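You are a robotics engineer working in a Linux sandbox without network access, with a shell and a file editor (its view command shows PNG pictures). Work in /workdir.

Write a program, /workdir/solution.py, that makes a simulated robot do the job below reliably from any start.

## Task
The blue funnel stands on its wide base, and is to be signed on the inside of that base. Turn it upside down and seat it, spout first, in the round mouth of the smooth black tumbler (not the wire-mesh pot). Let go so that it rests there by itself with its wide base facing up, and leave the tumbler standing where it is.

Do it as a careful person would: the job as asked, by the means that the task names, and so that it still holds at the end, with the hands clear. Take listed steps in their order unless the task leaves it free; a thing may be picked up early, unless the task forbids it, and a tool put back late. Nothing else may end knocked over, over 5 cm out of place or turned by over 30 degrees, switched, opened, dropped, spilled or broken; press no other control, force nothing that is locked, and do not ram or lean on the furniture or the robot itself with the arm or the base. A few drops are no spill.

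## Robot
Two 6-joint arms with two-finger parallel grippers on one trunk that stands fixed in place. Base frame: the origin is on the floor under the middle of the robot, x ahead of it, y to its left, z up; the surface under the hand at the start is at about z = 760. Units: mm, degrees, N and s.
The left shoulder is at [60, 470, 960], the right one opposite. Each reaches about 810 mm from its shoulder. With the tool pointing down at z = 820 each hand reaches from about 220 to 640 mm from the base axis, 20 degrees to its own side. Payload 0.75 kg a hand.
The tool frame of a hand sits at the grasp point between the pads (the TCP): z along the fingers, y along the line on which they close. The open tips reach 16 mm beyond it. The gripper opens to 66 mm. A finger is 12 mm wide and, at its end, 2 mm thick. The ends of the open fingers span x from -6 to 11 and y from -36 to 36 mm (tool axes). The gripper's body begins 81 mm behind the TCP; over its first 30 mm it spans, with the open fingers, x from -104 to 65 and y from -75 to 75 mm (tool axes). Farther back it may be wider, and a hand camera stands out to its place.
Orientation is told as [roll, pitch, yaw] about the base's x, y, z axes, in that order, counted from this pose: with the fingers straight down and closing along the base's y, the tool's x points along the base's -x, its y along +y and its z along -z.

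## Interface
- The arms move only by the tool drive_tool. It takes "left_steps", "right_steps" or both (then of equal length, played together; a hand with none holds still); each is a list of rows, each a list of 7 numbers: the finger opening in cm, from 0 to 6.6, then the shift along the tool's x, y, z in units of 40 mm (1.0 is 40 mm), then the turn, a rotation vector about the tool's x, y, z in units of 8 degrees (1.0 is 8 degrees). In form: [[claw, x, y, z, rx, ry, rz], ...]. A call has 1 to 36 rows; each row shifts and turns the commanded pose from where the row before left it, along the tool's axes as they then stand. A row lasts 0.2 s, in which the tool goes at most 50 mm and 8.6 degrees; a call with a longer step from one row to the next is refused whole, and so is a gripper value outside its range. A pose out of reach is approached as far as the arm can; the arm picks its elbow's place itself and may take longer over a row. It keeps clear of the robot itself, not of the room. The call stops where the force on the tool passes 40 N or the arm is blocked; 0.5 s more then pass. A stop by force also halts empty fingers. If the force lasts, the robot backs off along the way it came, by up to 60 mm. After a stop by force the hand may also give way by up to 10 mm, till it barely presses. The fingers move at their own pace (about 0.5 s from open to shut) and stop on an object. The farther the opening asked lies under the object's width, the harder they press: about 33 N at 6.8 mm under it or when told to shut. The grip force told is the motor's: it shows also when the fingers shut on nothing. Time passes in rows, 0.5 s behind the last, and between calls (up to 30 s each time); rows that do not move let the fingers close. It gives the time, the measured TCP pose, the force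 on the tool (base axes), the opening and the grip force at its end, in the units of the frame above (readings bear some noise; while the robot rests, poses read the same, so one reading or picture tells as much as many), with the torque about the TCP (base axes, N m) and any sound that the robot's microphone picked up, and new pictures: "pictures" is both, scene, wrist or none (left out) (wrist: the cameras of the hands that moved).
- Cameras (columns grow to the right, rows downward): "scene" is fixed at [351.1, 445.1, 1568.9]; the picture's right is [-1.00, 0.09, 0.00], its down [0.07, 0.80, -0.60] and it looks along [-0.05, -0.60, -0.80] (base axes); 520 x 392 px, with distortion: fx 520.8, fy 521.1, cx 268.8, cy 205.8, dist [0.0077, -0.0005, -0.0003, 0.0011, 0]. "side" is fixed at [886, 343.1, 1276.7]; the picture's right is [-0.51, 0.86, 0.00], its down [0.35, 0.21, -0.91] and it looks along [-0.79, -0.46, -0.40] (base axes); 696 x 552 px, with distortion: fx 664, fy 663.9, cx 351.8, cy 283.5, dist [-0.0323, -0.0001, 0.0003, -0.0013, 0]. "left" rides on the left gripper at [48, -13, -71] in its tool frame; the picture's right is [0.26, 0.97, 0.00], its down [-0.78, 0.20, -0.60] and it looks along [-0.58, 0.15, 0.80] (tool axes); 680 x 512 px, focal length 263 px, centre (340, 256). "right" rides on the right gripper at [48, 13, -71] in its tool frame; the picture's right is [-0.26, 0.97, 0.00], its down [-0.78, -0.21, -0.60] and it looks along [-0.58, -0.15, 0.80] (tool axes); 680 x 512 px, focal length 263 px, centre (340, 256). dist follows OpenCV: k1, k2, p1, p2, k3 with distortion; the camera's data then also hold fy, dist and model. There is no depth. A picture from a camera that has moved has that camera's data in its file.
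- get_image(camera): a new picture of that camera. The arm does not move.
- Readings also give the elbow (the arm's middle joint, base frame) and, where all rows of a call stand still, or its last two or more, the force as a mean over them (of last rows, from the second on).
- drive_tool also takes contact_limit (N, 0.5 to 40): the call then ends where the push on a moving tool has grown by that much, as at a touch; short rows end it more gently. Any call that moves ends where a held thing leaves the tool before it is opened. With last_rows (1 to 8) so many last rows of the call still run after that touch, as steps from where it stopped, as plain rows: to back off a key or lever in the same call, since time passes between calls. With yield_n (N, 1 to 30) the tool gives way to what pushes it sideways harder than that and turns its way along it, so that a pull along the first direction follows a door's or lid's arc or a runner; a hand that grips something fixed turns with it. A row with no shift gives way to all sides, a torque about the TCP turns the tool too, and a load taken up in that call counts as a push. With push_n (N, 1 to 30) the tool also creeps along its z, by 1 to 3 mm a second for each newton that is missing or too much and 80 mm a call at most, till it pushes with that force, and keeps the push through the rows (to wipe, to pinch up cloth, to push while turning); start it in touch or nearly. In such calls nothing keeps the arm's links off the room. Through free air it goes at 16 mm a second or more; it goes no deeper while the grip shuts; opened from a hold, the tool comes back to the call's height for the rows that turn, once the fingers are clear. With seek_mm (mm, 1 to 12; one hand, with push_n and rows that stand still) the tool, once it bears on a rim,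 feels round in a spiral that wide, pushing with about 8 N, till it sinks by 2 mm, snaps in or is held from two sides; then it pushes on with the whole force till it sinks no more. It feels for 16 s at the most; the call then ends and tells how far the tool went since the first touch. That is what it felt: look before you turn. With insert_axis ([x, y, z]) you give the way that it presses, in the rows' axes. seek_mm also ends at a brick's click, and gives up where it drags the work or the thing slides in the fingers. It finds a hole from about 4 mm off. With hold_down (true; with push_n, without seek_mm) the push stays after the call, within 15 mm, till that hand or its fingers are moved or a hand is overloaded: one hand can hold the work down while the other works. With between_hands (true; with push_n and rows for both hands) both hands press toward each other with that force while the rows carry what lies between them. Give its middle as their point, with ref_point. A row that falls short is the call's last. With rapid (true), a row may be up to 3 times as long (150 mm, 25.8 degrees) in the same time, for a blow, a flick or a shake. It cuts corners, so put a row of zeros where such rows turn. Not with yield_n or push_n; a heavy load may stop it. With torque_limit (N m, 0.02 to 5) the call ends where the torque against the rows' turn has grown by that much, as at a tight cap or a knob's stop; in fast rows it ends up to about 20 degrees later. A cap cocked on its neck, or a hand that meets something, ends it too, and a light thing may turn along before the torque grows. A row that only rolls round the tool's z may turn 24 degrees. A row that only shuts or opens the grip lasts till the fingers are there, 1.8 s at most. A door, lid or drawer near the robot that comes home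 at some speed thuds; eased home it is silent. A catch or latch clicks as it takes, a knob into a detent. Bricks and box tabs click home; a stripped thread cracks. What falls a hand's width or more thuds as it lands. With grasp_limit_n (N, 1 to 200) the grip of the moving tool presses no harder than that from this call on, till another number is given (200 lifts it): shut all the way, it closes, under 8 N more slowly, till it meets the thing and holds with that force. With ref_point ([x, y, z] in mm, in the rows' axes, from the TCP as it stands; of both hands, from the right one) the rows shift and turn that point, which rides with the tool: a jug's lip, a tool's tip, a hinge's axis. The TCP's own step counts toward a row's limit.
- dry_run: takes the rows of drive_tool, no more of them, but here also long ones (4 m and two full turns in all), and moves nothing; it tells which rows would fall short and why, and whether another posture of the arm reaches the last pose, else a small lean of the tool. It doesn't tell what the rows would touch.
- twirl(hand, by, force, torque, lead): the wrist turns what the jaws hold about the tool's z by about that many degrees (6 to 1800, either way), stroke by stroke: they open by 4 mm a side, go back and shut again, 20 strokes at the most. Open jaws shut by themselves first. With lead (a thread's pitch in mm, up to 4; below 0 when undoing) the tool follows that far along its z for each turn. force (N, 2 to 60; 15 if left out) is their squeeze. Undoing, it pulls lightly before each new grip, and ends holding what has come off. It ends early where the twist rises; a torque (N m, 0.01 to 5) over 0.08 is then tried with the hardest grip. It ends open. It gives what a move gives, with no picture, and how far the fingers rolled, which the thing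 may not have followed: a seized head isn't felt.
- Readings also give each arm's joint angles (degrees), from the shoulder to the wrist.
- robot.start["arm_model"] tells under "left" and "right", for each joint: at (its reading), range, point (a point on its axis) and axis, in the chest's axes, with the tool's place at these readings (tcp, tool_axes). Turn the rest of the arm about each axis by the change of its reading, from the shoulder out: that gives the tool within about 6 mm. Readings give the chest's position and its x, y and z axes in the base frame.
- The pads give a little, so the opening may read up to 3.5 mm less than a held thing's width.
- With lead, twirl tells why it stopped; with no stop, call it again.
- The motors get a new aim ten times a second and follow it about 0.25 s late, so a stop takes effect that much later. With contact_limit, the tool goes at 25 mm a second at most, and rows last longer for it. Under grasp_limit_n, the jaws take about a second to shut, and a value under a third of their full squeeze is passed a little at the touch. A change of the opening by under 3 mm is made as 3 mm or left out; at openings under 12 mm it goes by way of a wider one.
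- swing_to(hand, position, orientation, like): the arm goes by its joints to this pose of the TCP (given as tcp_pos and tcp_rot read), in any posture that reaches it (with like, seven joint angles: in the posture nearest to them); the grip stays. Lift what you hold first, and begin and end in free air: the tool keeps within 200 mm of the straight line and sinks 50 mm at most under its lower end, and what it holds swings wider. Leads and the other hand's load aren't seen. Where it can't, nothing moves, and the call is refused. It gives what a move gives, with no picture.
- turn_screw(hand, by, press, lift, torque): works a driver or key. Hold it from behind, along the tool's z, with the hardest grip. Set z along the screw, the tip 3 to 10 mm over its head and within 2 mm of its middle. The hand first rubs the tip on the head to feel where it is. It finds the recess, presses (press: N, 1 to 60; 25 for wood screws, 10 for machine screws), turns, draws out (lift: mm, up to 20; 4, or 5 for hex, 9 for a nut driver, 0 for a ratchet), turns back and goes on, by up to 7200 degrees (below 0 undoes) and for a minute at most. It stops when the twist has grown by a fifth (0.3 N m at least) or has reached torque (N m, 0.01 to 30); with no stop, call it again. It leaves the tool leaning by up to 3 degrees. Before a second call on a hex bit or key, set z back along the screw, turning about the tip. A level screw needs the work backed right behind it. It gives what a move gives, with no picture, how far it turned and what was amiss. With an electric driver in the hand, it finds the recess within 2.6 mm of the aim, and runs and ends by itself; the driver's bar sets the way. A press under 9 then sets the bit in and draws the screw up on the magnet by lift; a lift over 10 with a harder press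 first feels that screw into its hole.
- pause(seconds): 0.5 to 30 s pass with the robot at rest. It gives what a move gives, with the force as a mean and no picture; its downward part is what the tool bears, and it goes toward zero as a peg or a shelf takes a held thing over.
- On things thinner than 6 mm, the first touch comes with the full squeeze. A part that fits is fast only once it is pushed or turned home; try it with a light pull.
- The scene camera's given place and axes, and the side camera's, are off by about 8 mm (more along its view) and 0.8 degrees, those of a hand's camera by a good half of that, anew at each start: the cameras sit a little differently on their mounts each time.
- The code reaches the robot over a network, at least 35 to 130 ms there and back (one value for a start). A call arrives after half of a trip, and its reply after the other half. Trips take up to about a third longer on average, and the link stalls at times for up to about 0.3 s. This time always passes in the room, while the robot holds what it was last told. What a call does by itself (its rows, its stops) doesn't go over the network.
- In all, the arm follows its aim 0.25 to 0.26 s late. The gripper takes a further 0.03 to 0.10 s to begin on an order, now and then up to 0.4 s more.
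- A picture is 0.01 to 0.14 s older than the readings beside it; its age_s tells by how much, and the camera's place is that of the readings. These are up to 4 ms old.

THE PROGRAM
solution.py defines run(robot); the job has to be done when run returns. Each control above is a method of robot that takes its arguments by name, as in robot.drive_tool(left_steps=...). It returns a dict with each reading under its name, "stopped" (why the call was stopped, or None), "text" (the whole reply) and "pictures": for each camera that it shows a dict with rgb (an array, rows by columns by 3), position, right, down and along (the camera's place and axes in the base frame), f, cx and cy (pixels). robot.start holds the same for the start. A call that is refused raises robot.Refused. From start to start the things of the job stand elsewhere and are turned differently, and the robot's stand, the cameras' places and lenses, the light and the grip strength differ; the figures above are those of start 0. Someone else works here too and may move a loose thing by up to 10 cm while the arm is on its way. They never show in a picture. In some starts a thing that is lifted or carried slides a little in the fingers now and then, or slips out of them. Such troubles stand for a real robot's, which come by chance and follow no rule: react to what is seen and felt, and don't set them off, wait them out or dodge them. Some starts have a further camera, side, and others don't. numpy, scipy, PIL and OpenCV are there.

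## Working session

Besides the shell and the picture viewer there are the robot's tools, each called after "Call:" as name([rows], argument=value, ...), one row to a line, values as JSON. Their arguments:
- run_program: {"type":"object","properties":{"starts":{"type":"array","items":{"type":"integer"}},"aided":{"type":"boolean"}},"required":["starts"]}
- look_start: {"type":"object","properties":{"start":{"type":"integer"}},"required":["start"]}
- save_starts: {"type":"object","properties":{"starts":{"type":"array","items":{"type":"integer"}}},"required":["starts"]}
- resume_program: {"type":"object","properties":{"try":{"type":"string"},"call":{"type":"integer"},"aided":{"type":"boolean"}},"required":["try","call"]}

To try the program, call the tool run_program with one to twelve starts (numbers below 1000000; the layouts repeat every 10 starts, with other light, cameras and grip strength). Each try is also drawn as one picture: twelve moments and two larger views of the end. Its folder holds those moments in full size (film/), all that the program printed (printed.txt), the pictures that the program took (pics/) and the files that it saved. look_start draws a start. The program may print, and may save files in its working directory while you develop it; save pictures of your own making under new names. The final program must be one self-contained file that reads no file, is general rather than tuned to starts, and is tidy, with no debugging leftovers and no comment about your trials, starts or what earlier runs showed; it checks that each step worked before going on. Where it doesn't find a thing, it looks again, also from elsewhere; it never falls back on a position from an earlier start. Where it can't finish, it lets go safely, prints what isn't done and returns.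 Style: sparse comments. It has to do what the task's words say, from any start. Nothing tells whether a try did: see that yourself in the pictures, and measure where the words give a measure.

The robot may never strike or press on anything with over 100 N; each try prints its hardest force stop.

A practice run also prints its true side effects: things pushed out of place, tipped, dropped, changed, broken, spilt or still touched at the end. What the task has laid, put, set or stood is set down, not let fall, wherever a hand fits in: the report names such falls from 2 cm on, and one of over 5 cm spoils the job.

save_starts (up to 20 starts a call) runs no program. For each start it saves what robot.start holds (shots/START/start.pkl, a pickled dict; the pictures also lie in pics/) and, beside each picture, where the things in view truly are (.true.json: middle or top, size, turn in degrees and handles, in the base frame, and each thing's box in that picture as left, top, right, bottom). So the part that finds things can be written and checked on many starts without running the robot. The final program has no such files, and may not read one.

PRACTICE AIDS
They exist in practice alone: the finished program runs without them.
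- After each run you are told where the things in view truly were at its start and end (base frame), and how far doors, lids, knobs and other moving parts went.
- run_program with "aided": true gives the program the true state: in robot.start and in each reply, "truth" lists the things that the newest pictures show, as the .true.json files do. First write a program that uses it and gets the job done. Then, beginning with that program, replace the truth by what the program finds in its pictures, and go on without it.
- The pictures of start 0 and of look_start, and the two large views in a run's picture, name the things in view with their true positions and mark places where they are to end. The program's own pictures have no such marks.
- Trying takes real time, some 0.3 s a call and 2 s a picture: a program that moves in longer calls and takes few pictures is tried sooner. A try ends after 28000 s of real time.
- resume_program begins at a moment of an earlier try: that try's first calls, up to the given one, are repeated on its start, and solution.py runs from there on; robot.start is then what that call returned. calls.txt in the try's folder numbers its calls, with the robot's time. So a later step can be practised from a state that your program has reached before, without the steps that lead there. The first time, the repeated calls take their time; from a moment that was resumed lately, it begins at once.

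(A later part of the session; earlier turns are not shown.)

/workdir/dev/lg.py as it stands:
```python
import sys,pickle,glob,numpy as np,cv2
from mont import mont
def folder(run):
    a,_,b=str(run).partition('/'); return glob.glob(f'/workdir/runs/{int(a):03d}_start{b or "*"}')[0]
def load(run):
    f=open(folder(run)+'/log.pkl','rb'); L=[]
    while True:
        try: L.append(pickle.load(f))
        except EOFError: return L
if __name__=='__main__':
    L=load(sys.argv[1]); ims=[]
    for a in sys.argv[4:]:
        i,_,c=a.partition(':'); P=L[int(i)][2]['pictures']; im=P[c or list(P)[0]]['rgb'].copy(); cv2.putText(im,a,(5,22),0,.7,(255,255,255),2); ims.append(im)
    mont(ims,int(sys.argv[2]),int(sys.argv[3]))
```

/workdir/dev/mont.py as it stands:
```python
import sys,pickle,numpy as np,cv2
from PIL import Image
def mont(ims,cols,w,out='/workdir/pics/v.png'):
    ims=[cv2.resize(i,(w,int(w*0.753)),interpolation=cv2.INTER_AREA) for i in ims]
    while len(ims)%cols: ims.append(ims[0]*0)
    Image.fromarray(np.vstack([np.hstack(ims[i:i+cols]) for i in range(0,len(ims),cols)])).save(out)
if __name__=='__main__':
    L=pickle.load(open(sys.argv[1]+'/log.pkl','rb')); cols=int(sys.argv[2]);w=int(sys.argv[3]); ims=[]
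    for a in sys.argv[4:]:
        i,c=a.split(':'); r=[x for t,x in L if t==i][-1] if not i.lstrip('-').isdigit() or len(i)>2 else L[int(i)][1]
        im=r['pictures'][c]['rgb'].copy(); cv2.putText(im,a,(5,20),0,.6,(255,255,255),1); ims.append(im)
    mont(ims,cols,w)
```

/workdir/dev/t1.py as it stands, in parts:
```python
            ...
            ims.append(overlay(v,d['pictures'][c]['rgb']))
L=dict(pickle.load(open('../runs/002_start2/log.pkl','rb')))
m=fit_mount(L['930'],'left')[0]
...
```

Call:
run_program(starts=[5,7,8,9,14,15], aided=true)

```text
start 5: the program ran to its end; ended at 88 s after 70 calls; force stops 0; side effects: none; picture: runs/010_start5/film.png
truly, at the start (base frame, mm): funnel middle [520.0, 189.0, 822.0], turned 71.0 degrees; black tumbler middle [530.0, -50.0, 823.0], turned 90.0 degrees
truly, at the end (base frame, mm): funnel middle [529.0, -39.0, 863.0], turned 90.0 degrees; black tumbler middle [530.0, -50.0, 823.0], turned 90.0 degrees; stapler arm middle [685.0, -279.0, 801.0], turned to -0.0 degrees (shut 0.0, open 9.0); pencil middle [490.0, 510.0, 764.0], turned 110.0 degrees; spare slat middle [655.0, 270.0, 762.0], turned 91.0 degrees; stapler middle [685.0, -280.0, 776.0], turned 98.0 degrees
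truly, parts that move: stapler arm turns from 0 (shut) to 9 (open) degrees: -0 at the start, -0 to -0 on the way, -0 at the end; binder clip handle turns from 0 (shut) to 42 (open) degrees: -0 at the start, -0 to -0 on the way, -0 at the end; left glasses arm turns from 0 (shut) to 72 (open) degrees: 0 at the start, 0 to 0 on the way, 0 at the end
The funnel rests in the tumbler.
TRUTH {'centre': [529.0, -39.0, 863.0], 'yaw': 90.0, 'tilt': 179, 'foot_top_z': [799.0, 927.0]} cpu 12

start 7: the program ran to its end; ended at 85 s after 75 calls; force stops 0; side effects: none; picture: runs/010_start7/film.png
truly, at the start (base frame, mm): funnel middle [456.0, 152.0, 822.0], turned 104.0 degrees; black tumbler middle [430.0, -50.0, 823.0], turned 90.0 degrees
truly, at the end (base frame, mm): funnel middle [435.0, -45.0, 863.0], turned 40.0 degrees; black tumbler middle [430.0, -50.0, 823.0], turned 90.0 degrees; stapler arm middle [585.0, -279.0, 801.0], turned to -0.0 degrees (shut 0.0, open 9.0); spare slat middle [555.0, 270.0, 762.0], turned 91.0 degrees; stapler middle [585.0, -280.0, 776.0], turned 98.0 degrees; glue nozzle cap middle [675.0, -430.0, 896.0], turned -110.0 degrees; scrap board middle [615.0, 270.0, 766.0], turned 88.0 degrees; pencil middle [390.0, 510.0, 764.0], turned 110.0 degrees; binder clip handle middle [662.0, -189.0, 779.0], turned to -0.0 degrees (shut 0.0, open 42.0); marker pen middle [461.0, 545.0, 769.0], turned -76.0 degrees; white glue bottle middle [675.0, -430.0, 823.0], turned -110.0 degrees; bamboo skewer middle [674.0, 259.0, 761.0], turned 90.0 degrees; binder clip handle middle [705.0, -218.0, 779.0], turned to -0.0 degrees (shut 0.0, open 42.0); eraser middle [690.0, -330.0, 766.0], turned 120.0 degrees; bamboo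 skewer middle [689.0, 241.0, 761.0], turned 89.0 degrees; bone folder middle [555.0, -515.0, 763.0], turned 96.0 degrees
truly, parts that move: stapler arm turns from 0 (shut) to 9 (open) degrees: -0 at the start, -0 to -0 on the way, -0 at the end; binder clip handle turns from 0 (shut) to 42 (open) degrees: -0 at the start, -0 to -0 on the way, -0 at the end; binder clip handle turns from 0 (shut) to 42 (open) degrees: -0 at the start, -0 to -0 on the way, -0 at the end; binder clip handle turns from 0 (shut) to 42 (open) degrees: -0 at the start, -0 to -0 on the way, -0 at the end; left glasses arm turns from 0 (shut) to 72 (open) degrees: 0 at the start, 0 to 0 on the way, 0 at the end
The funnel rests in the tumbler.
TRUTH {'centre': [435.0, -45.0, 863.0], 'yaw': 40.0, 'tilt': 176, 'foot_top_z': [795.0, 930.0]} cpu 11

start 8: the program ran to its end; ended at 91 s after 77 calls; force stops 0; side effects: none; picture: runs/010_start8/film.png
truly, at the start (base frame, mm): funnel middle [505.0, 210.0, 822.0], turned -97.0 degrees; black tumbler middle [530.0, -50.0, 823.0], turned 90.0 degrees
truly, at the end (base frame, mm): funnel middle [523.0, -53.0, 863.0], turned -163.0 degrees; black tumbler middle [530.0, -50.0, 823.0], turned 90.0 degrees; stapler arm middle [685.0, -279.0, 801.0], turned to -0.0 degrees (shut 0.0, open 9.0); pencil middle [490.0, 510.0, 764.0], turned 110.0 degrees; spare slat middle [655.0, 270.0, 762.0], turned 91.0 degrees; stapler middle [685.0, -280.0, 776.0], turned 98.0 degrees
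truly, parts that move: stapler arm turns from 0 (shut) to 9 (open) degrees: -0 at the start, -0 to -0 on the way, -0 at the end; binder clip handle turns from 0 (shut) to 42 (open) degrees: -0 at the start, -0 to -0 on the way, -0 at the end; left glasses arm turns from 0 (shut) to 72 (open) degrees: 0 at the start, 0 to 0 on the way, 0 at the end
The funnel rests in the tumbler.
TRUTH {'centre': [523.0, -53.0, 863.0], 'yaw': -163.0, 'tilt': 177, 'foot_top_z': [796.0, 929.0]} cpu 13

start 9: the program ran to its end; ended at 94 s after 82 calls; force stops 0; side effects: none; picture: runs/010_start9/film.png
truly, at the start (base frame, mm): funnel middle [416.0, 91.0, 822.0], turned 85.0 degrees; black tumbler middle [530.0, -50.0, 823.0], turned 90.0 degrees
truly, at the end (base frame, mm): funnel middle [533.0, -42.0, 863.0], turned 63.0 degrees; black tumbler middle [530.0, -50.0, 823.0], turned 90.0 degrees; stapler arm middle [685.0, -279.0, 801.0], turned to -0.0 degrees (shut 0.0, open 9.0); pencil middle [490.0, 510.0, 764.0], turned 110.0 degrees; spare slat middle [655.0, 270.0, 762.0], turned 91.0 degrees; stapler middle [685.0, -280.0, 776.0], turned 98.0 degrees
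truly, parts that move: stapler arm turns from 0 (shut) to 9 (open) degrees: -0 at the start, -0 to -0 on the way, -0 at the end; binder clip handle turns from 0 (shut) to 42 (open) degrees: -0 at the start, -0 to -0 on the way, -0 at the end; binder clip handle turns from 0 (shut) to 42 (open) degrees: -0 at the start, -0 to -0 on the way, -0 at the end; binder clip handle turns from 0 (shut) to 42 (open) degrees: -0 at the start, -0 to -0 on the way, -0 at the end; left glasses arm turns from 0 (shut) to 72 (open) degrees: 0 at the start, 0 to 0 on the way, 0 at the end
The funnel rests in the tumbler.
TRUTH {'centre': [533.0, -42.0, 863.0], 'yaw': 63.0, 'tilt': 178, 'foot_top_z': [798.0, 928.0]} cpu 14

start 14: the program ran to its end; ended at 95 s after 77 calls; force stops 0; side effects: none; picture: runs/010_start14/film.png
truly, at the start (base frame, mm): funnel middle [366.0, 76.0, 822.0], turned -165.0 degrees; black tumbler middle [430.0, -250.0, 823.0], turned 90.0 degrees; pencil middle [390.0, 310.0, 764.0], turned 110.0 degrees; spare slat middle [555.0, 70.0, 762.0], turned 91.0 degrees; stapler arm middle [585.0, -479.0, 801.0], turned to -0.0 degrees (shut 0.0, open 9.0); marker pen middle [461.0, 345.0, 769.0], turned -76.0 degrees
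truly, at the end (base frame, mm): funnel middle [434.0, -261.0, 864.0], turned -64.0 degrees; black tumbler middle [430.0, -250.0, 823.0], turned 90.0 degrees; pencil middle [390.0, 310.0, 764.0], turned 110.0 degrees; marker pen middle [461.0, 345.0, 769.0], turned -76.0 degrees; marker cap middle [449.0, 394.0, 769.0], turned -76.0 degrees; sanding block middle [580.0, 330.0, 775.0], turned 105.0 degrees; spare slat middle [555.0, 70.0, 762.0], turned 91.0 degrees; stapler arm middle [585.0, -479.0, 801.0], turned to -0.0 degrees (shut 0.0, open 9.0); stapler middle [585.0, -480.0, 776.0], turned 98.0 degrees; scrap board middle [615.0, 70.0, 766.0], turned 88.0 degrees; binder clip handle middle [662.0, -389.0, 779.0], turned to -0.0 degrees (shut 0.0, open 42.0); binder clip middle [664.0, -389.0, 767.0], turned 110.0 degrees
truly, parts that move: stapler arm turns from 0 (shut) to 9 (open) degrees: -0 at the start, -0 to -0 on the way, -0 at the end; binder clip handle turns from 0 (shut) to 42 (open) degrees: -0 at the start, -0 to -0 on the way, -0 at the end; binder clip handle turns from 0 (shut) to 42 (open) degrees: -0 at the start, -0 to -0 on the way, -0 at the end; binder clip handle turns from 0 (shut) to 42 (open) degrees: -0 at the start, -0 to -0 on the way, -0 at the end; left glasses arm turns from 0 (shut) to 72 (open) degrees: 0 at the start, 0 to 0 on the way, 0 at the end
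The funnel rests in the tumbler.
TRUTH {'centre': [434.0, -261.0, 864.0], 'yaw': -64.0, 'tilt': 178, 'foot_top_z': [798.0, 929.0]} cpu 11

start 15: the program ran to its end; ended at 89 s after 70 calls; force stops 0; side effects: none; picture: runs/010_start15/film.png
truly, at the start (base frame, mm): funnel middle [520.0, 190.0, 822.0], turned 71.0 degrees; black tumbler middle [530.0, -50.0, 823.0], turned 90.0 degrees; marker cap middle [549.0, 594.0, 769.0], turned -76.0 degrees
truly, at the end (base frame, mm): funnel middle [533.0, -41.0, 863.0], turned 79.0 degrees; black tumbler middle [530.0, -50.0, 823.0], turned 90.0 degrees; pencil middle [490.0, 510.0, 764.0], turned 110.0 degrees; stapler arm middle [685.0, -278.0, 801.0], turned to -0.0 degrees (shut 0.0, open 9.0); spare slat middle [655.0, 270.0, 762.0], turned 91.0 degrees; stapler middle [685.0, -280.0, 776.0], turned 98.0 degrees
truly, parts that move: stapler arm turns from 0 (shut) to 9 (open) degrees: -0 at the start, -0 to -0 on the way, -0 at the end; binder clip handle turns from 0 (shut) to 42 (open) degrees: -0 at the start, -0 to -0 on the way, -0 at the end; left glasses arm turns from 0 (shut) to 72 (open) degrees: 0 at the start, 0 to 0 on the way, 0 at the end
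The funnel rests in the tumbler.
TRUTH {'centre': [533.0, -41.0, 863.0], 'yaw': 79.0, 'tilt': 179, 'foot_top_z': [799.0, 927.0]} cpu 9
```

Call:
run_program(starts=[100,211,322,433,544,655,766,877,988,1099])

```text
start 100: the program ran to its end; ended at 88 s after 75 calls; force stops 0; side effects: none; picture: runs/011_start100/film.png
truly, at the start (base frame, mm): funnel middle [421.0, 122.0, 822.0], turned -78.0 degrees; black tumbler middle [430.0, -50.0, 823.0], turned 90.0 degrees; spare slat middle [555.0, 270.0, 762.0], turned 91.0 degrees
truly, at the end (base frame, mm): funnel middle [420.0, -53.0, 863.0], turned -166.0 degrees; black tumbler middle [430.0, -50.0, 823.0], turned 90.0 degrees; stapler arm middle [585.0, -279.0, 801.0], turned to -0.0 degrees (shut 0.0, open 9.0); spare slat middle [555.0, 270.0, 762.0], turned 91.0 degrees; stapler middle [585.0, -280.0, 776.0], turned 98.0 degrees; scrap board middle [615.0, 270.0, 766.0], turned 88.0 degrees; glue nozzle cap middle [675.0, -430.0, 896.0], turned -110.0 degrees; pencil middle [390.0, 510.0, 764.0], turned 110.0 degrees; binder clip handle middle [662.0, -189.0, 779.0], turned to -0.0 degrees (shut 0.0, open 42.0); marker pen middle [461.0, 545.0, 769.0], turned -76.0 degrees; binder clip middle [664.0, -189.0, 767.0], turned 110.0 degrees; bamboo skewer middle [674.0, 259.0, 761.0], turned 90.0 degrees; white glue bottle middle [675.0, -430.0, 823.0], turned -110.0 degrees; bamboo skewer middle [689.0, 241.0, 761.0], turned 89.0 degrees; binder clip handle middle [705.0, -218.0, 779.0], turned to -0.0 degrees (shut 0.0, open 42.0)
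truly, parts that move: stapler arm turns from 0 (shut) to 9 (open) degrees: -0 at the start, -0 to -0 on the way, -0 at the end; binder clip handle turns from 0 (shut) to 42 (open) degrees: -0 at the start, -0 to -0 on the way, -0 at the end; binder clip handle turns from 0 (shut) to 42 (open) degrees: -0 at the start, -0 to -0 on the way, -0 at the end; binder clip handle turns from 0 (shut) to 42 (open) degrees: -0 at the start, -0 to -0 on the way, -0 at the end; left glasses arm turns from 0 (shut) to 72 (open) degrees: 0 at the start, 0 to 0 on the way, 0 at the end
The funnel rests in the tumbler.
TRUTH None cpu 10

start 211: the program ran to its end; ended at 86 s after 75 calls; force stops 0; side effects: none; picture: runs/011_start211/film.png
truly, at the start (base frame, mm): funnel middle [471.0, 205.0, 822.0], turned -75.0 degrees; black tumbler middle [480.0, -100.0, 823.0], turned 90.0 degrees; pencil middle [440.0, 460.0, 764.0], turned 110.0 degrees
truly, at the end (base frame, mm): funnel middle [468.0, -98.0, 864.0], turned 172.0 degrees; black tumbler middle [480.0, -100.0, 823.0], turned 90.0 degrees; pencil middle [440.0, 460.0, 764.0], turned 110.0 degrees; stapler arm middle [635.0, -329.0, 801.0], turned to -0.0 degrees (shut 0.0, open 9.0); spare slat middle [605.0, 220.0, 762.0], turned 91.0 degrees; stapler middle [635.0, -330.0, 776.0], turned 98.0 degrees; marker pen middle [511.0, 495.0, 769.0], turned -76.0 degrees; scrap board middle [665.0, 220.0, 766.0], turned 88.0 degrees; marker cap middle [499.0, 544.0, 769.0], turned -76.0 degrees; binder clip handle middle [712.0, -239.0, 779.0], turned to -0.0 degrees (shut 0.0, open 42.0)
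truly, parts that move: stapler arm turns from 0 (shut) to 9 (open) degrees: -0 at the start, -0 to -0 on the way, -0 at the end; binder clip handle turns from 0 (shut) to 42 (open) degrees: -0 at the start, -0 to -0 on the way, -0 at the end; left glasses arm turns from 0 (shut) to 72 (open) degrees: 0 at the start, 0 to 0 on the way, 0 at the end
The funnel rests in the tumbler.
TRUTH None cpu 10

start 322: the program ran to its end; ended at 91 s after 76 calls; force stops 0; side effects: none; picture: runs/011_start322/film.png
truly, at the start (base frame, mm): funnel middle [473.0, 220.0, 822.0], turned 114.0 degrees; black tumbler middle [480.0, -50.0, 823.0], turned 90.0 degrees; spare slat middle [605.0, 270.0, 762.0], turned 91.0 degrees; pencil middle [440.0, 510.0, 764.0], turned 110.0 degrees; scrap board middle [665.0, 270.0, 766.0], turned 88.0 degrees
truly, at the end (base frame, mm): funnel middle [486.0, -46.0, 863.0], turned 17.0 degrees; black tumbler middle [480.0, -50.0, 823.0], turned 90.0 degrees; stapler arm middle [635.0, -279.0, 801.0], turned to -0.0 degrees (shut 0.0, open 9.0); spare slat middle [605.0, 270.0, 762.0], turned 91.0 degrees; stapler middle [635.0, -280.0, 776.0], turned 98.0 degrees; pencil middle [440.0, 510.0, 764.0], turned 110.0 degrees; scrap board middle [665.0, 270.0, 766.0], turned 88.0 degrees; glue nozzle cap middle [725.0, -430.0, 896.0], turned -110.0 degrees; marker pen middle [511.0, 545.0, 769.0], turned -76.0 degrees
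truly, parts that move: stapler arm turns from 0 (shut) to 9 (open) degrees: -0 at the start, -0 to -0 on the way, -0 at the end; binder clip handle turns from 0 (shut) to 42 (open) degrees: -0 at the start, -0 to -0 on the way, -0 at the end; left glasses arm turns from 0 (shut) to 72 (open) degrees: 0 at the start, 0 to 0 on the way, 0 at the end
The funnel rests in the tumbler.
TRUTH None cpu 12

start 433: the program ran to its end; ended at 90 s after 76 calls; force stops 0; side effects: none; picture: runs/011_start433/film.png
truly, at the start (base frame, mm): funnel middle [402.0, 79.0, 822.0], turned 13.0 degrees; black tumbler middle [480.0, -100.0, 823.0], turned 90.0 degrees
truly, at the end (base frame, mm): funnel middle [476.0, -90.0, 863.0], turned 121.0 degrees; black tumbler middle [480.0, -100.0, 823.0], turned 90.0 degrees; pencil middle [440.0, 460.0, 764.0], turned 110.0 degrees; stapler arm middle [635.0, -329.0, 801.0], turned to -0.0 degrees (shut 0.0, open 9.0); spare slat middle [605.0, 220.0, 762.0], turned 91.0 degrees; stapler middle [635.0, -330.0, 776.0], turned 98.0 degrees; marker pen middle [511.0, 495.0, 769.0], turned -76.0 degrees; scrap board middle [665.0, 220.0, 766.0], turned 88.0 degrees; marker cap middle [499.0, 544.0, 769.0], turned -76.0 degrees
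truly, parts that move: stapler arm turns from 0 (shut) to 9 (open) degrees: -0 at the start, -0 to -0 on the way, -0 at the end; binder clip handle turns from 0 (shut) to 42 (open) degrees: -0 at the start, -0 to -0 on the way, -0 at the end; binder clip handle turns from 0 (shut) to 42 (open) degrees: -0 at the start, -0 to -0 on the way, -0 at the end; binder clip handle turns from 0 (shut) to 42 (open) degrees: -0 at the start, -0 to -0 on the way, -0 at the end; left glasses arm turns from 0 (shut) to 72 (open) degrees: 0 at the start, 0 to 0 on the way, 0 at the end
The funnel rests in the tumbler.
TRUTH None cpu 9

start 544: the program ran to its end; ended at 83 s after 76 calls; force stops 0; side effects: none; picture: runs/011_start544/film.png
truly, at the start (base frame, mm): funnel middle [366.0, 76.0, 822.0], turned -165.0 degrees; black tumbler middle [430.0, -250.0, 823.0], turned 90.0 degrees; pencil middle [390.0, 310.0, 764.0], turned 110.0 degrees; spare slat middle [555.0, 70.0, 762.0], turned 91.0 degrees; stapler arm middle [585.0, -479.0, 801.0], turned to -0.0 degrees (shut 0.0, open 9.0); marker pen middle [461.0, 345.0, 769.0], turned -76.0 degrees
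truly, at the end (base frame, mm): funnel middle [434.0, -261.0, 864.0], turned -57.0 degrees; black tumbler middle [430.0, -250.0, 823.0], turned 90.0 degrees; pencil middle [390.0, 310.0, 764.0], turned 110.0 degrees; marker pen middle [461.0, 345.0, 769.0], turned -76.0 degrees; marker cap middle [449.0, 394.0, 769.0], turned -76.0 degrees; sanding block middle [580.0, 330.0, 775.0], turned 105.0 degrees; spare slat middle [555.0, 70.0, 762.0], turned 91.0 degrees; stapler arm middle [585.0, -479.0, 801.0], turned to -0.0 degrees (shut 0.0, open 9.0); scrap board middle [615.0, 70.0, 766.0], turned 88.0 degrees; stapler middle [585.0, -480.0, 776.0], turned 98.0 degrees; binder clip handle middle [662.0, -389.0, 779.0], turned to -0.0 degrees (shut 0.0, open 42.0)
truly, parts that move: stapler arm turns from 0 (shut) to 9 (open) degrees: -0 at the start, -0 to -0 on the way, -0 at the end; binder clip handle turns from 0 (shut) to 42 (open) degrees: -0 at the start, -0 to -0 on the way, -0 at the end; left glasses arm turns from 0 (shut) to 72 (open) degrees: 0 at the start, 0 to 0 on the way, 0 at the end
The funnel rests in the tumbler.
TRUTH None cpu 10

start 655: the program ran to its end; ended at 90 s after 74 calls; force stops 0; side effects: none; picture: runs/011_start655/film.png
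truly, at the start (base frame, mm): funnel middle [520.0, 190.0, 822.0], turned 71.0 degrees; black tumbler middle [530.0, -50.0, 823.0], turned 90.0 degrees; marker cap middle [549.0, 594.0, 769.0], turned -76.0 degrees; pencil middle [490.0, 510.0, 764.0], turned 110.0 degrees
truly, at the end (base frame, mm): funnel middle [532.0, -39.0, 863.0], turned 92.0 degrees; black tumbler middle [530.0, -50.0, 823.0], turned 90.0 degrees; stapler arm middle [685.0, -278.0, 801.0], turned to -0.0 degrees (shut 0.0, open 9.0); pencil middle [490.0, 510.0, 764.0], turned 110.0 degrees; spare slat middle [655.0, 270.0, 762.0], turned 91.0 degrees; stapler middle [685.0, -280.0, 776.0], turned 98.0 degrees
truly, parts that move: stapler arm turns from 0 (shut) to 9 (open) degrees: -0 at the start, -0 to -0 on the way, -0 at the end; binder clip handle turns from 0 (shut) to 42 (open) degrees: -0 at the start, -0 to -0 on the way, -0 at the end; left glasses arm turns from 0 (shut) to 72 (open) degrees: 0 at the start, 0 to 0 on the way, 0 at the end
#18 leftTrouble: the left hand's camera does not show the funnel where it should be
The funnel rests in the tumbler.
TRUTH None cpu 9

start 766: the program ran to its end; ended at 86 s after 76 calls; force stops 0; side effects: none; picture: runs/011_start766/film.png
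truly, at the start (base frame, mm): funnel middle [329.0, 170.0, 822.0], turned -122.0 degrees; black tumbler middle [430.0, 0.0, 823.0], turned 90.0 degrees; spare slat middle [555.0, 320.0, 762.0], turned 91.0 degrees; scrap board middle [615.0, 320.0, 766.0], turned 88.0 degrees; stapler arm middle [585.0, -229.0, 801.0], turned to -0.0 degrees (shut 0.0, open 9.0); pencil middle [390.0, 560.0, 764.0], turned 110.0 degrees
truly, at the end (base frame, mm): funnel middle [419.0, 0.0, 863.0], turned -173.0 degrees; black tumbler middle [430.0, 0.0, 823.0], turned 90.0 degrees; stapler arm middle [585.0, -229.0, 801.0], turned to -0.0 degrees (shut 0.0, open 9.0); spare slat middle [555.0, 320.0, 762.0], turned 91.0 degrees; glue nozzle cap middle [675.0, -380.0, 896.0], turned -110.0 degrees; stapler middle [585.0, -230.0, 776.0], turned 98.0 degrees; scrap board middle [615.0, 320.0, 766.0], turned 88.0 degrees; white glue bottle middle [675.0, -380.0, 823.0], turned -110.0 degrees; bone folder middle [555.0, -465.0, 763.0], turned 96.0 degrees; glue stick cap middle [635.0, -500.0, 842.0], turned -70.0 degrees; binder clip handle middle [662.0, -139.0, 779.0], turned to -0.0 degrees (shut 0.0, open 42.0); pencil middle [390.0, 560.0, 764.0], turned 110.0 degrees; bamboo skewer middle [674.0, 309.0, 761.0], turned 90.0 degrees; binder clip middle [664.0, -139.0, 767.0], turned 110.0 degrees; eraser middle [690.0, -280.0, 766.0], turned 120.0 degrees; bamboo skewer middle [689.0, 291.0, 761.0], turned 89.0 degrees
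truly, parts that move: stapler arm turns from 0 (shut) to 9 (open) degrees: -0 at the start, -0 to -0 on the way, -0 at the end; binder clip handle turns from 0 (shut) to 42 (open) degrees: -0 at the start, -0 to -0 on the way, -0 at the end; binder clip handle turns from 0 (shut) to 42 (open) degrees: -0 at the start, -0 to -0 on the way, -0 at the end; binder clip handle turns from 0 (shut) to 42 (open) degrees: -0 at the start, -0 to -0 on the way, -0 at the end; left glasses arm turns from 0 (shut) to 72 (open) degrees: 0 at the start, 0 to 0 on the way, 0 at the end
The funnel rests in the tumbler.
TRUTH None cpu 9

start 877: the program ran to its end; ended at 92 s after 77 calls; force stops 0; side effects: none; picture: runs/011_start877/film.png
truly, at the start (base frame, mm): funnel middle [456.0, 152.0, 822.0], turned 104.0 degrees; black tumbler middle [430.0, -50.0, 823.0], turned 90.0 degrees; spare slat middle [555.0, 270.0, 762.0], turned 91.0 degrees; stapler arm middle [585.0, -279.0, 801.0], turned to -0.0 degrees (shut 0.0, open 9.0)
truly, at the end (base frame, mm): funnel middle [437.0, -46.0, 863.0], turned 34.0 degrees; black tumbler middle [430.0, -50.0, 823.0], turned 90.0 degrees; stapler arm middle [585.0, -279.0, 801.0], turned to -0.0 degrees (shut 0.0, open 9.0); spare slat middle [555.0, 270.0, 762.0], turned 91.0 degrees; stapler middle [585.0, -280.0, 776.0], turned 98.0 degrees; glue nozzle cap middle [675.0, -430.0, 896.0], turned -110.0 degrees; scrap board middle [615.0, 270.0, 766.0], turned 88.0 degrees; pencil middle [390.0, 510.0, 764.0], turned 110.0 degrees; binder clip handle middle [662.0, -189.0, 779.0], turned to -0.0 degrees (shut 0.0, open 42.0); marker pen middle [461.0, 545.0, 769.0], turned -76.0 degrees;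 binder clip middle [664.0, -189.0, 767.0], turned 110.0 degrees; white glue bottle middle [675.0, -430.0, 823.0], turned -110.0 degrees; bamboo skewer middle [674.0, 259.0, 761.0], turned 90.0 degrees; binder clip handle middle [705.0, -218.0, 779.0], turned to -0.0 degrees (shut 0.0, open 42.0); eraser middle [690.0, -330.0, 766.0], turned 120.0 degrees; bamboo skewer middle [689.0, 241.0, 761.0], turned 89.0 degrees
truly, parts that move: stapler arm turns from 0 (shut) to 9 (open) degrees: -0 at the start, -0 to -0 on the way, -0 at the end; binder clip handle turns from 0 (shut) to 42 (open) degrees: -0 at the start, -0 to -0 on the way, -0 at the end; binder clip handle turns from 0 (shut) to 42 (open) degrees: -0 at the start, -0 to -0 on the way, -0 at the end; binder clip handle turns from 0 (shut) to 42 (open) degrees: -0 at the start, -0 to -0 on the way, -0 at the end; left glasses arm turns from 0 (shut) to 72 (open) degrees: 0 at the start, 0 to 0 on the way, 0 at the end
The funnel rests in the tumbler.
TRUTH None cpu 10

start 988: the program ran to its end; ended at 92 s after 81 calls; force stops 0; side effects: none; picture: runs/011_start988/film.png
truly, at the start (base frame, mm): funnel middle [505.0, 210.0, 822.0], turned -97.0 degrees; black tumbler middle [530.0, -50.0, 823.0], turned 90.0 degrees; pencil middle [490.0, 510.0, 764.0], turned 110.0 degrees; spare slat middle [655.0, 270.0, 762.0], turned 91.0 degrees
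truly, at the end (base frame, mm): funnel middle [540.0, -52.0, 863.0], turned -11.0 degrees; black tumbler middle [530.0, -50.0, 823.0], turned 90.0 degrees; stapler arm middle [685.0, -279.0, 801.0], turned to -0.0 degrees (shut 0.0, open 9.0); pencil middle [490.0, 510.0, 764.0], turned 110.0 degrees; spare slat middle [655.0, 270.0, 762.0], turned 91.0 degrees; stapler middle [685.0, -280.0, 776.0], turned 98.0 degrees
truly, parts that move: stapler arm turns from 0 (shut) to 9 (open) degrees: -0 at the start, -0 to -0 on the way, -0 at the end; binder clip handle turns from 0 (shut) to 42 (open) degrees: -0 at the start, -0 to -0 on the way, -0 at the end; left glasses arm turns from 0 (shut) to 72 (open) degrees: 0 at the start, 0 to 0 on the way, 0 at the end
The funnel rests in the tumbler.
TRUTH None cpu 12

start 1099: the program ran to its end; ended at 91 s after 83 calls; force stops 0; side effects: none; picture: runs/011_start1099/film.png
truly, at the start (base frame, mm): funnel middle [416.0, 91.0, 822.0], turned 85.0 degrees; black tumbler middle [530.0, -50.0, 823.0], turned 90.0 degrees
truly, at the end (base frame, mm): funnel middle [537.0, -42.0, 863.0], turned 49.0 degrees; black tumbler middle [530.0, -50.0, 823.0], turned 90.0 degrees; stapler arm middle [685.0, -278.0, 801.0], turned to -0.0 degrees (shut 0.0, open 9.0); pencil middle [490.0, 510.0, 764.0], turned 110.0 degrees; stapler middle [685.0, -280.0, 776.0], turned 98.0 degrees; spare slat middle [655.0, 270.0, 762.0], turned 91.0 degrees
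truly, parts that move: stapler arm turns from 0 (shut) to 9 (open) degrees: -0 at the start, -0 to -0 on the way, -0 at the end; binder clip handle turns from 0 (shut) to 42 (open) degrees: -0 at the start, -0 to -0 on the way, -0 at the end; left glasses arm turns from 0 (shut) to 72 (open) degrees: 0 at the start, 0 to 0 on the way, 0 at the end
['right hand out of reach, approached as far as the arm can: row 1 (row 1: the arm is stretched; short by 7.0 mm and 0.0 degrees)']
The funnel rests in the tumbler.
TRUTH None cpu 13
```

```bash
cd /workdir/dev; for d in ../runs/011_* ../runs/010_*; do echo $d $(grep -o "miss \[[^]]*\]" $d/full.txt | head -1) $(grep -o "held \[[^]]*\]" $d/full.txt | sed -n '1p;$p') $(grep -o "gap [0-9.]*/[1-9][0-9.]*" $d/full.txt | sed 's/gap //; s/\/.*//' | uniq | tr '\n' ' '); done | sed 's/..\/runs\///'; sed -n 1,16p ../runs/011_start655/full.txt | cut -c1-170; grep -n -B6 -A4 "out of reach" ../runs/011_start1099/full.txt | cut -c1-150; python lg.py 11/655 3 520 14 16 18
```

```text
011_start100 miss [-10.3 11. 114.5] held [ 1.7 -45.7 12.6] held [ 1.8 -46.6 13.5] 17.3 17.1 4.4 4.2
011_start1099 miss [ 15.7 -4.2 109.9] held [ 2. -47.5 15. ] held [ 2.2 -48.2 15.8] 16.9 4.3 4.0
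011_start211 miss [ -6.8 13.4 108.9] held [ 0.8 -47.7 17.6] held [ 0.6 -47.1 16.9] 16.7 2.2
011_start322 miss [ 7.2 3.1 109.2] held [ 2.9 -47.3 11.6] held [ 1.8 -47.7 11.4] 16.8 2.2 2.0
011_start433 miss [ -1.7 5.9 110.8] held [ 5. -46.6 12.9] held [ 5.4 -47.2 13.9] 16.8 3.5 3.1
011_start544 miss [ 6.4 6.8 111.4] held [ -0.6 -46.4 14.4] held [ -0.5 -47.5 16.2] 16.7 3.0 2.7
011_start655 miss [-12.7 -2.1 119. ] held [ -1.1 -46.8 13.8] held [ -0.7 -47.7 15.4] 11.8 11.7 10.7 2.5 2.3
011_start766 miss [ 12.3 -2.4 111.5] held [ 2.5 -46.2 12. ] held [ 2.9 -47.5 13.4] 16.6 4.2
011_start877 miss [ 3.6 14.2 110.5] held [ 6.5 -46.6 14.3] held [ 6.5 -47.2 15.4] 16.8 3.5 2.8 2.3
011_start988 miss [ 6.9 -4.9 110.9] held [ -0.3 -48.8 16.5] held [ -0.4 -48.2 16.4] 16.6 2.2
010_start14 miss [ 5.8 21.9 112.7] held [ -0.4 -48.5 15.2] held [ -0.5 -48.1 15.3] 16.7 3.4
010_start15 miss [ -1.9 -0.8 104.3] held [ 1.6 -47.2 14.7] held [ 1.9 -48.2 16.3] 17.0 16.8 4.5 4.3
010_start5 miss [ 6.5 15.8 110.7] held [ 2.5 -46.1 15.6] held [ 2.4 -47.4 17.3] 16.9 2.2
010_start7 miss [ -8.4 2.1 109.7] held [ 4.2 -47. 13.3] held [ 4.6 -47.5 14. ] 17.1 16.5 3.8 3.5
010_start8 miss [-10.8 -7.5 111. ] held [ 1.1 -48.1 11.6] held [ 1.1 -48.1 11.7] 16.5 16.7 16.5 4.2 3.6 1.9
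010_start9 miss [ 0.2 -5.4 111.9] held [ 5.3 -44.6 11.5] held [ 6.1 -47.5 14.4] 16.9 4.0 3.9 2.9
  #1 scene  #2 right  #3 left  #4 side    found [505.4 181.1 760. ] [ 0. -0.  1.] tab [0.4 0.9 0. ] tumbler [510.2 -56.9 760. ]
  #5 t4.0 r n9 p[ 383. -259. 1072.] q[33.  6. 80.  0. 95. 33.] F[14. 11.  6.] gap 66.0/0.1  
  #6 t9.0 l n22 p[493. 195. 960.] q[33. 26. 73. -1. 72.  0.] F[-18.  11.  -5.] gap 66.0/0.0  
  #7 left  #8 left    miss [-12.7  -2.1 119. ] [-2.2 -1.6  0.6]
  #9 t11.5 l n8 p[512. 179. 901.] q[34. 32. 74. -4. 63.  2.] F[ 4. -3.  6.] gap 66.0/0.0  
  #10 left    miss [ 11.7 103.6  56.7] [ 1.2  2.5 -2.3]
  #11 t13.7 l n7 p[554. 271. 896.] q[22. 34. 72. -0. 65. -9.] F[-21.   8.  -2.] gap 66.0/0.2  
  #12 t15.0 l n4 p[561. 270. 872.] q[22. 36. 72. -0. 62. -9.] F[-4.  2.  5.] gap 66.0/0.1  
  #13 left    miss [18.9 10.5 22.2] [-1.1 -1.1  1.8]
  #14 t16.3 l n3 p[549. 288. 848.] q[ 21.  35.  80.  -1.  58. -12.] F[22. -8. -2.] gap 66.0/0.1  
  #15 t17.7 l n4 p[555. 285. 847.] q[ 21.  35.  80.  -1.  55. -12.] F[-2.  0.  5.] gap 66.0/0.1  
  #16 left    miss [ 1.9 -0.1  1.9] [-0.1  0.3 -0.2]
  #17 t19.2 l n2 p[556. 285. 848.] q[ 21.  35.  80.  -1.  55. -12.] F[-0.  0.  6.] gap 11.8/33.4  
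  #18 leftTrouble: the left hand's camera does not show the funnel where it should be
  #19 t21.4 r n3 p[ 382. -260. 1073.] q[33.  6. 81.  0. 95. 33.] F[6. 5. 2.] gap 66.0/0.1  
  #20 left  #21 t24.0 l n8 p[555. 285. 978.] q[ 21.  30.  62.  -1.  80. -12.] F[ -3.   2. -10.] gap 11.7/32.6  
23-  #31 t35.6 r n4 p[ 465.  108. 1054.] q[48. 50. 28. 33. 56. 51.] F[-20. -22.  -6.] gap 65.9/0.0  
24-  #32 right    miss [ 0.8 -2.  -0.4] [ 0.2 -0.2 -0.3]
25-  #33 t37.2 r n2 p[ 465.  109. 1053.] q[48. 50. 28. 32. 56. 52.] F[-21. -23.  -2.] gap 4.3/31.8  
26-  #34 right  #35 t38.7 l n2 p[462. 182. 993.] q[ 12.  30. 102.  97.  85. -51.] F[-0. -1.  3.] gap 65.9/0.0  
27-  #36 t40.5 l n6 p[467. 251. 990.] q[  3.  30. 104.  91.  92. -51.] F[ 6. -3.  2.] gap 65.9/0.0  
28-  #37 t44.6 l n18 p[ 378.  262. 1081.] q[33.  4. 82.  0. 94. 33.] F[-12.   9. -11.] gap 65.9/0.1  
29:  #38 right  #39 t45.5 r n4 p[ 464.  109. 1076.] q[48. 54. 16. 30. 62. 56.] F[-10. -11.  -2.] gap 4.0/31.9  ['right hand out of reach, approached a
30-  #40 right  #41 t52.6 r n31 p[ 521. -104. 1008.] q[  31.   37.   48.   23.   78. -139.] F[11.  7. -2.] gap 4.0/32.2  
31-  #42 right  #43 t55.5 l n11 p[ 436.   78. 1065.] q[46. 12. 81.  2. 49. -3.] F[-11.  13.  -5.] gap 65.9/0.0  
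32-    reckon [ 1.   1.  91.2] axis [ -1.6  -1.2 -57.3]
33-  #44 right  #45 scene  #46 left  #47 side    met [('right', 0, 356, 477), ('right', 1, 180, 262), ('scene', 0, 221, 238), ('scene', 1, 76, 92), ('Traceback (most recent call last):
  File "/workdir/dev/lg.py", line 13, in <module>
    i,_,c=a.partition(':'); P=L[int(i)][2]['pictures']; im=P[c or list(P)[0]]['rgb'].copy(); cv2.putText(im,a,(5,22),0,.7,(255,255,255),2); ims.append(im)
                                                                  ~~~~~~~^^^
IndexError: list index out of range
```

View /workdir/pics/v.png

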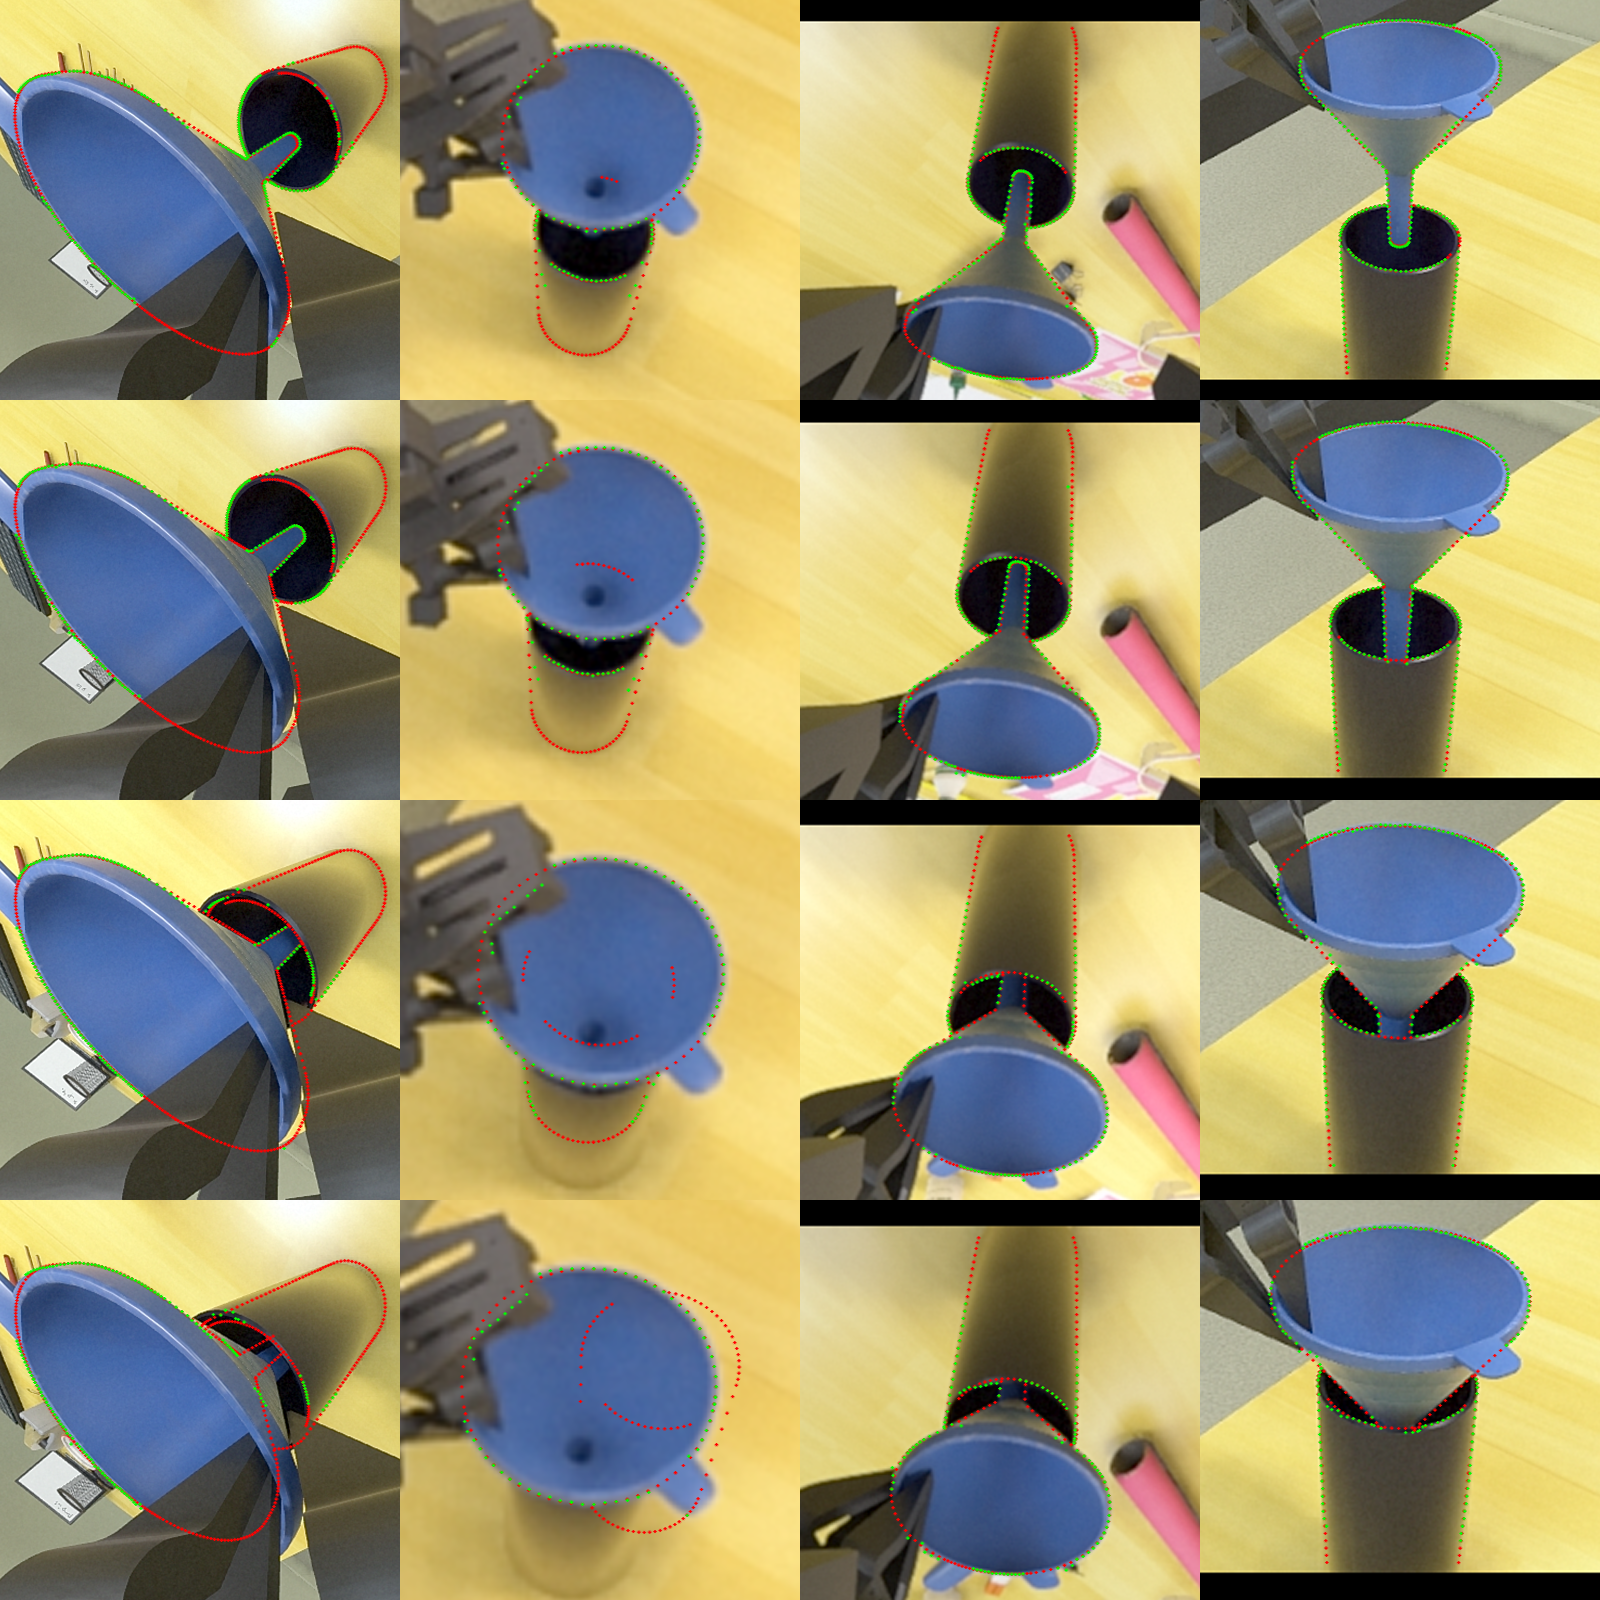

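```bash
cd /workdir/dev; rm ../pics/v.png; python lg.py 11/655 3 400 8 10 13 16 18 20
```

```text
(no output)
```

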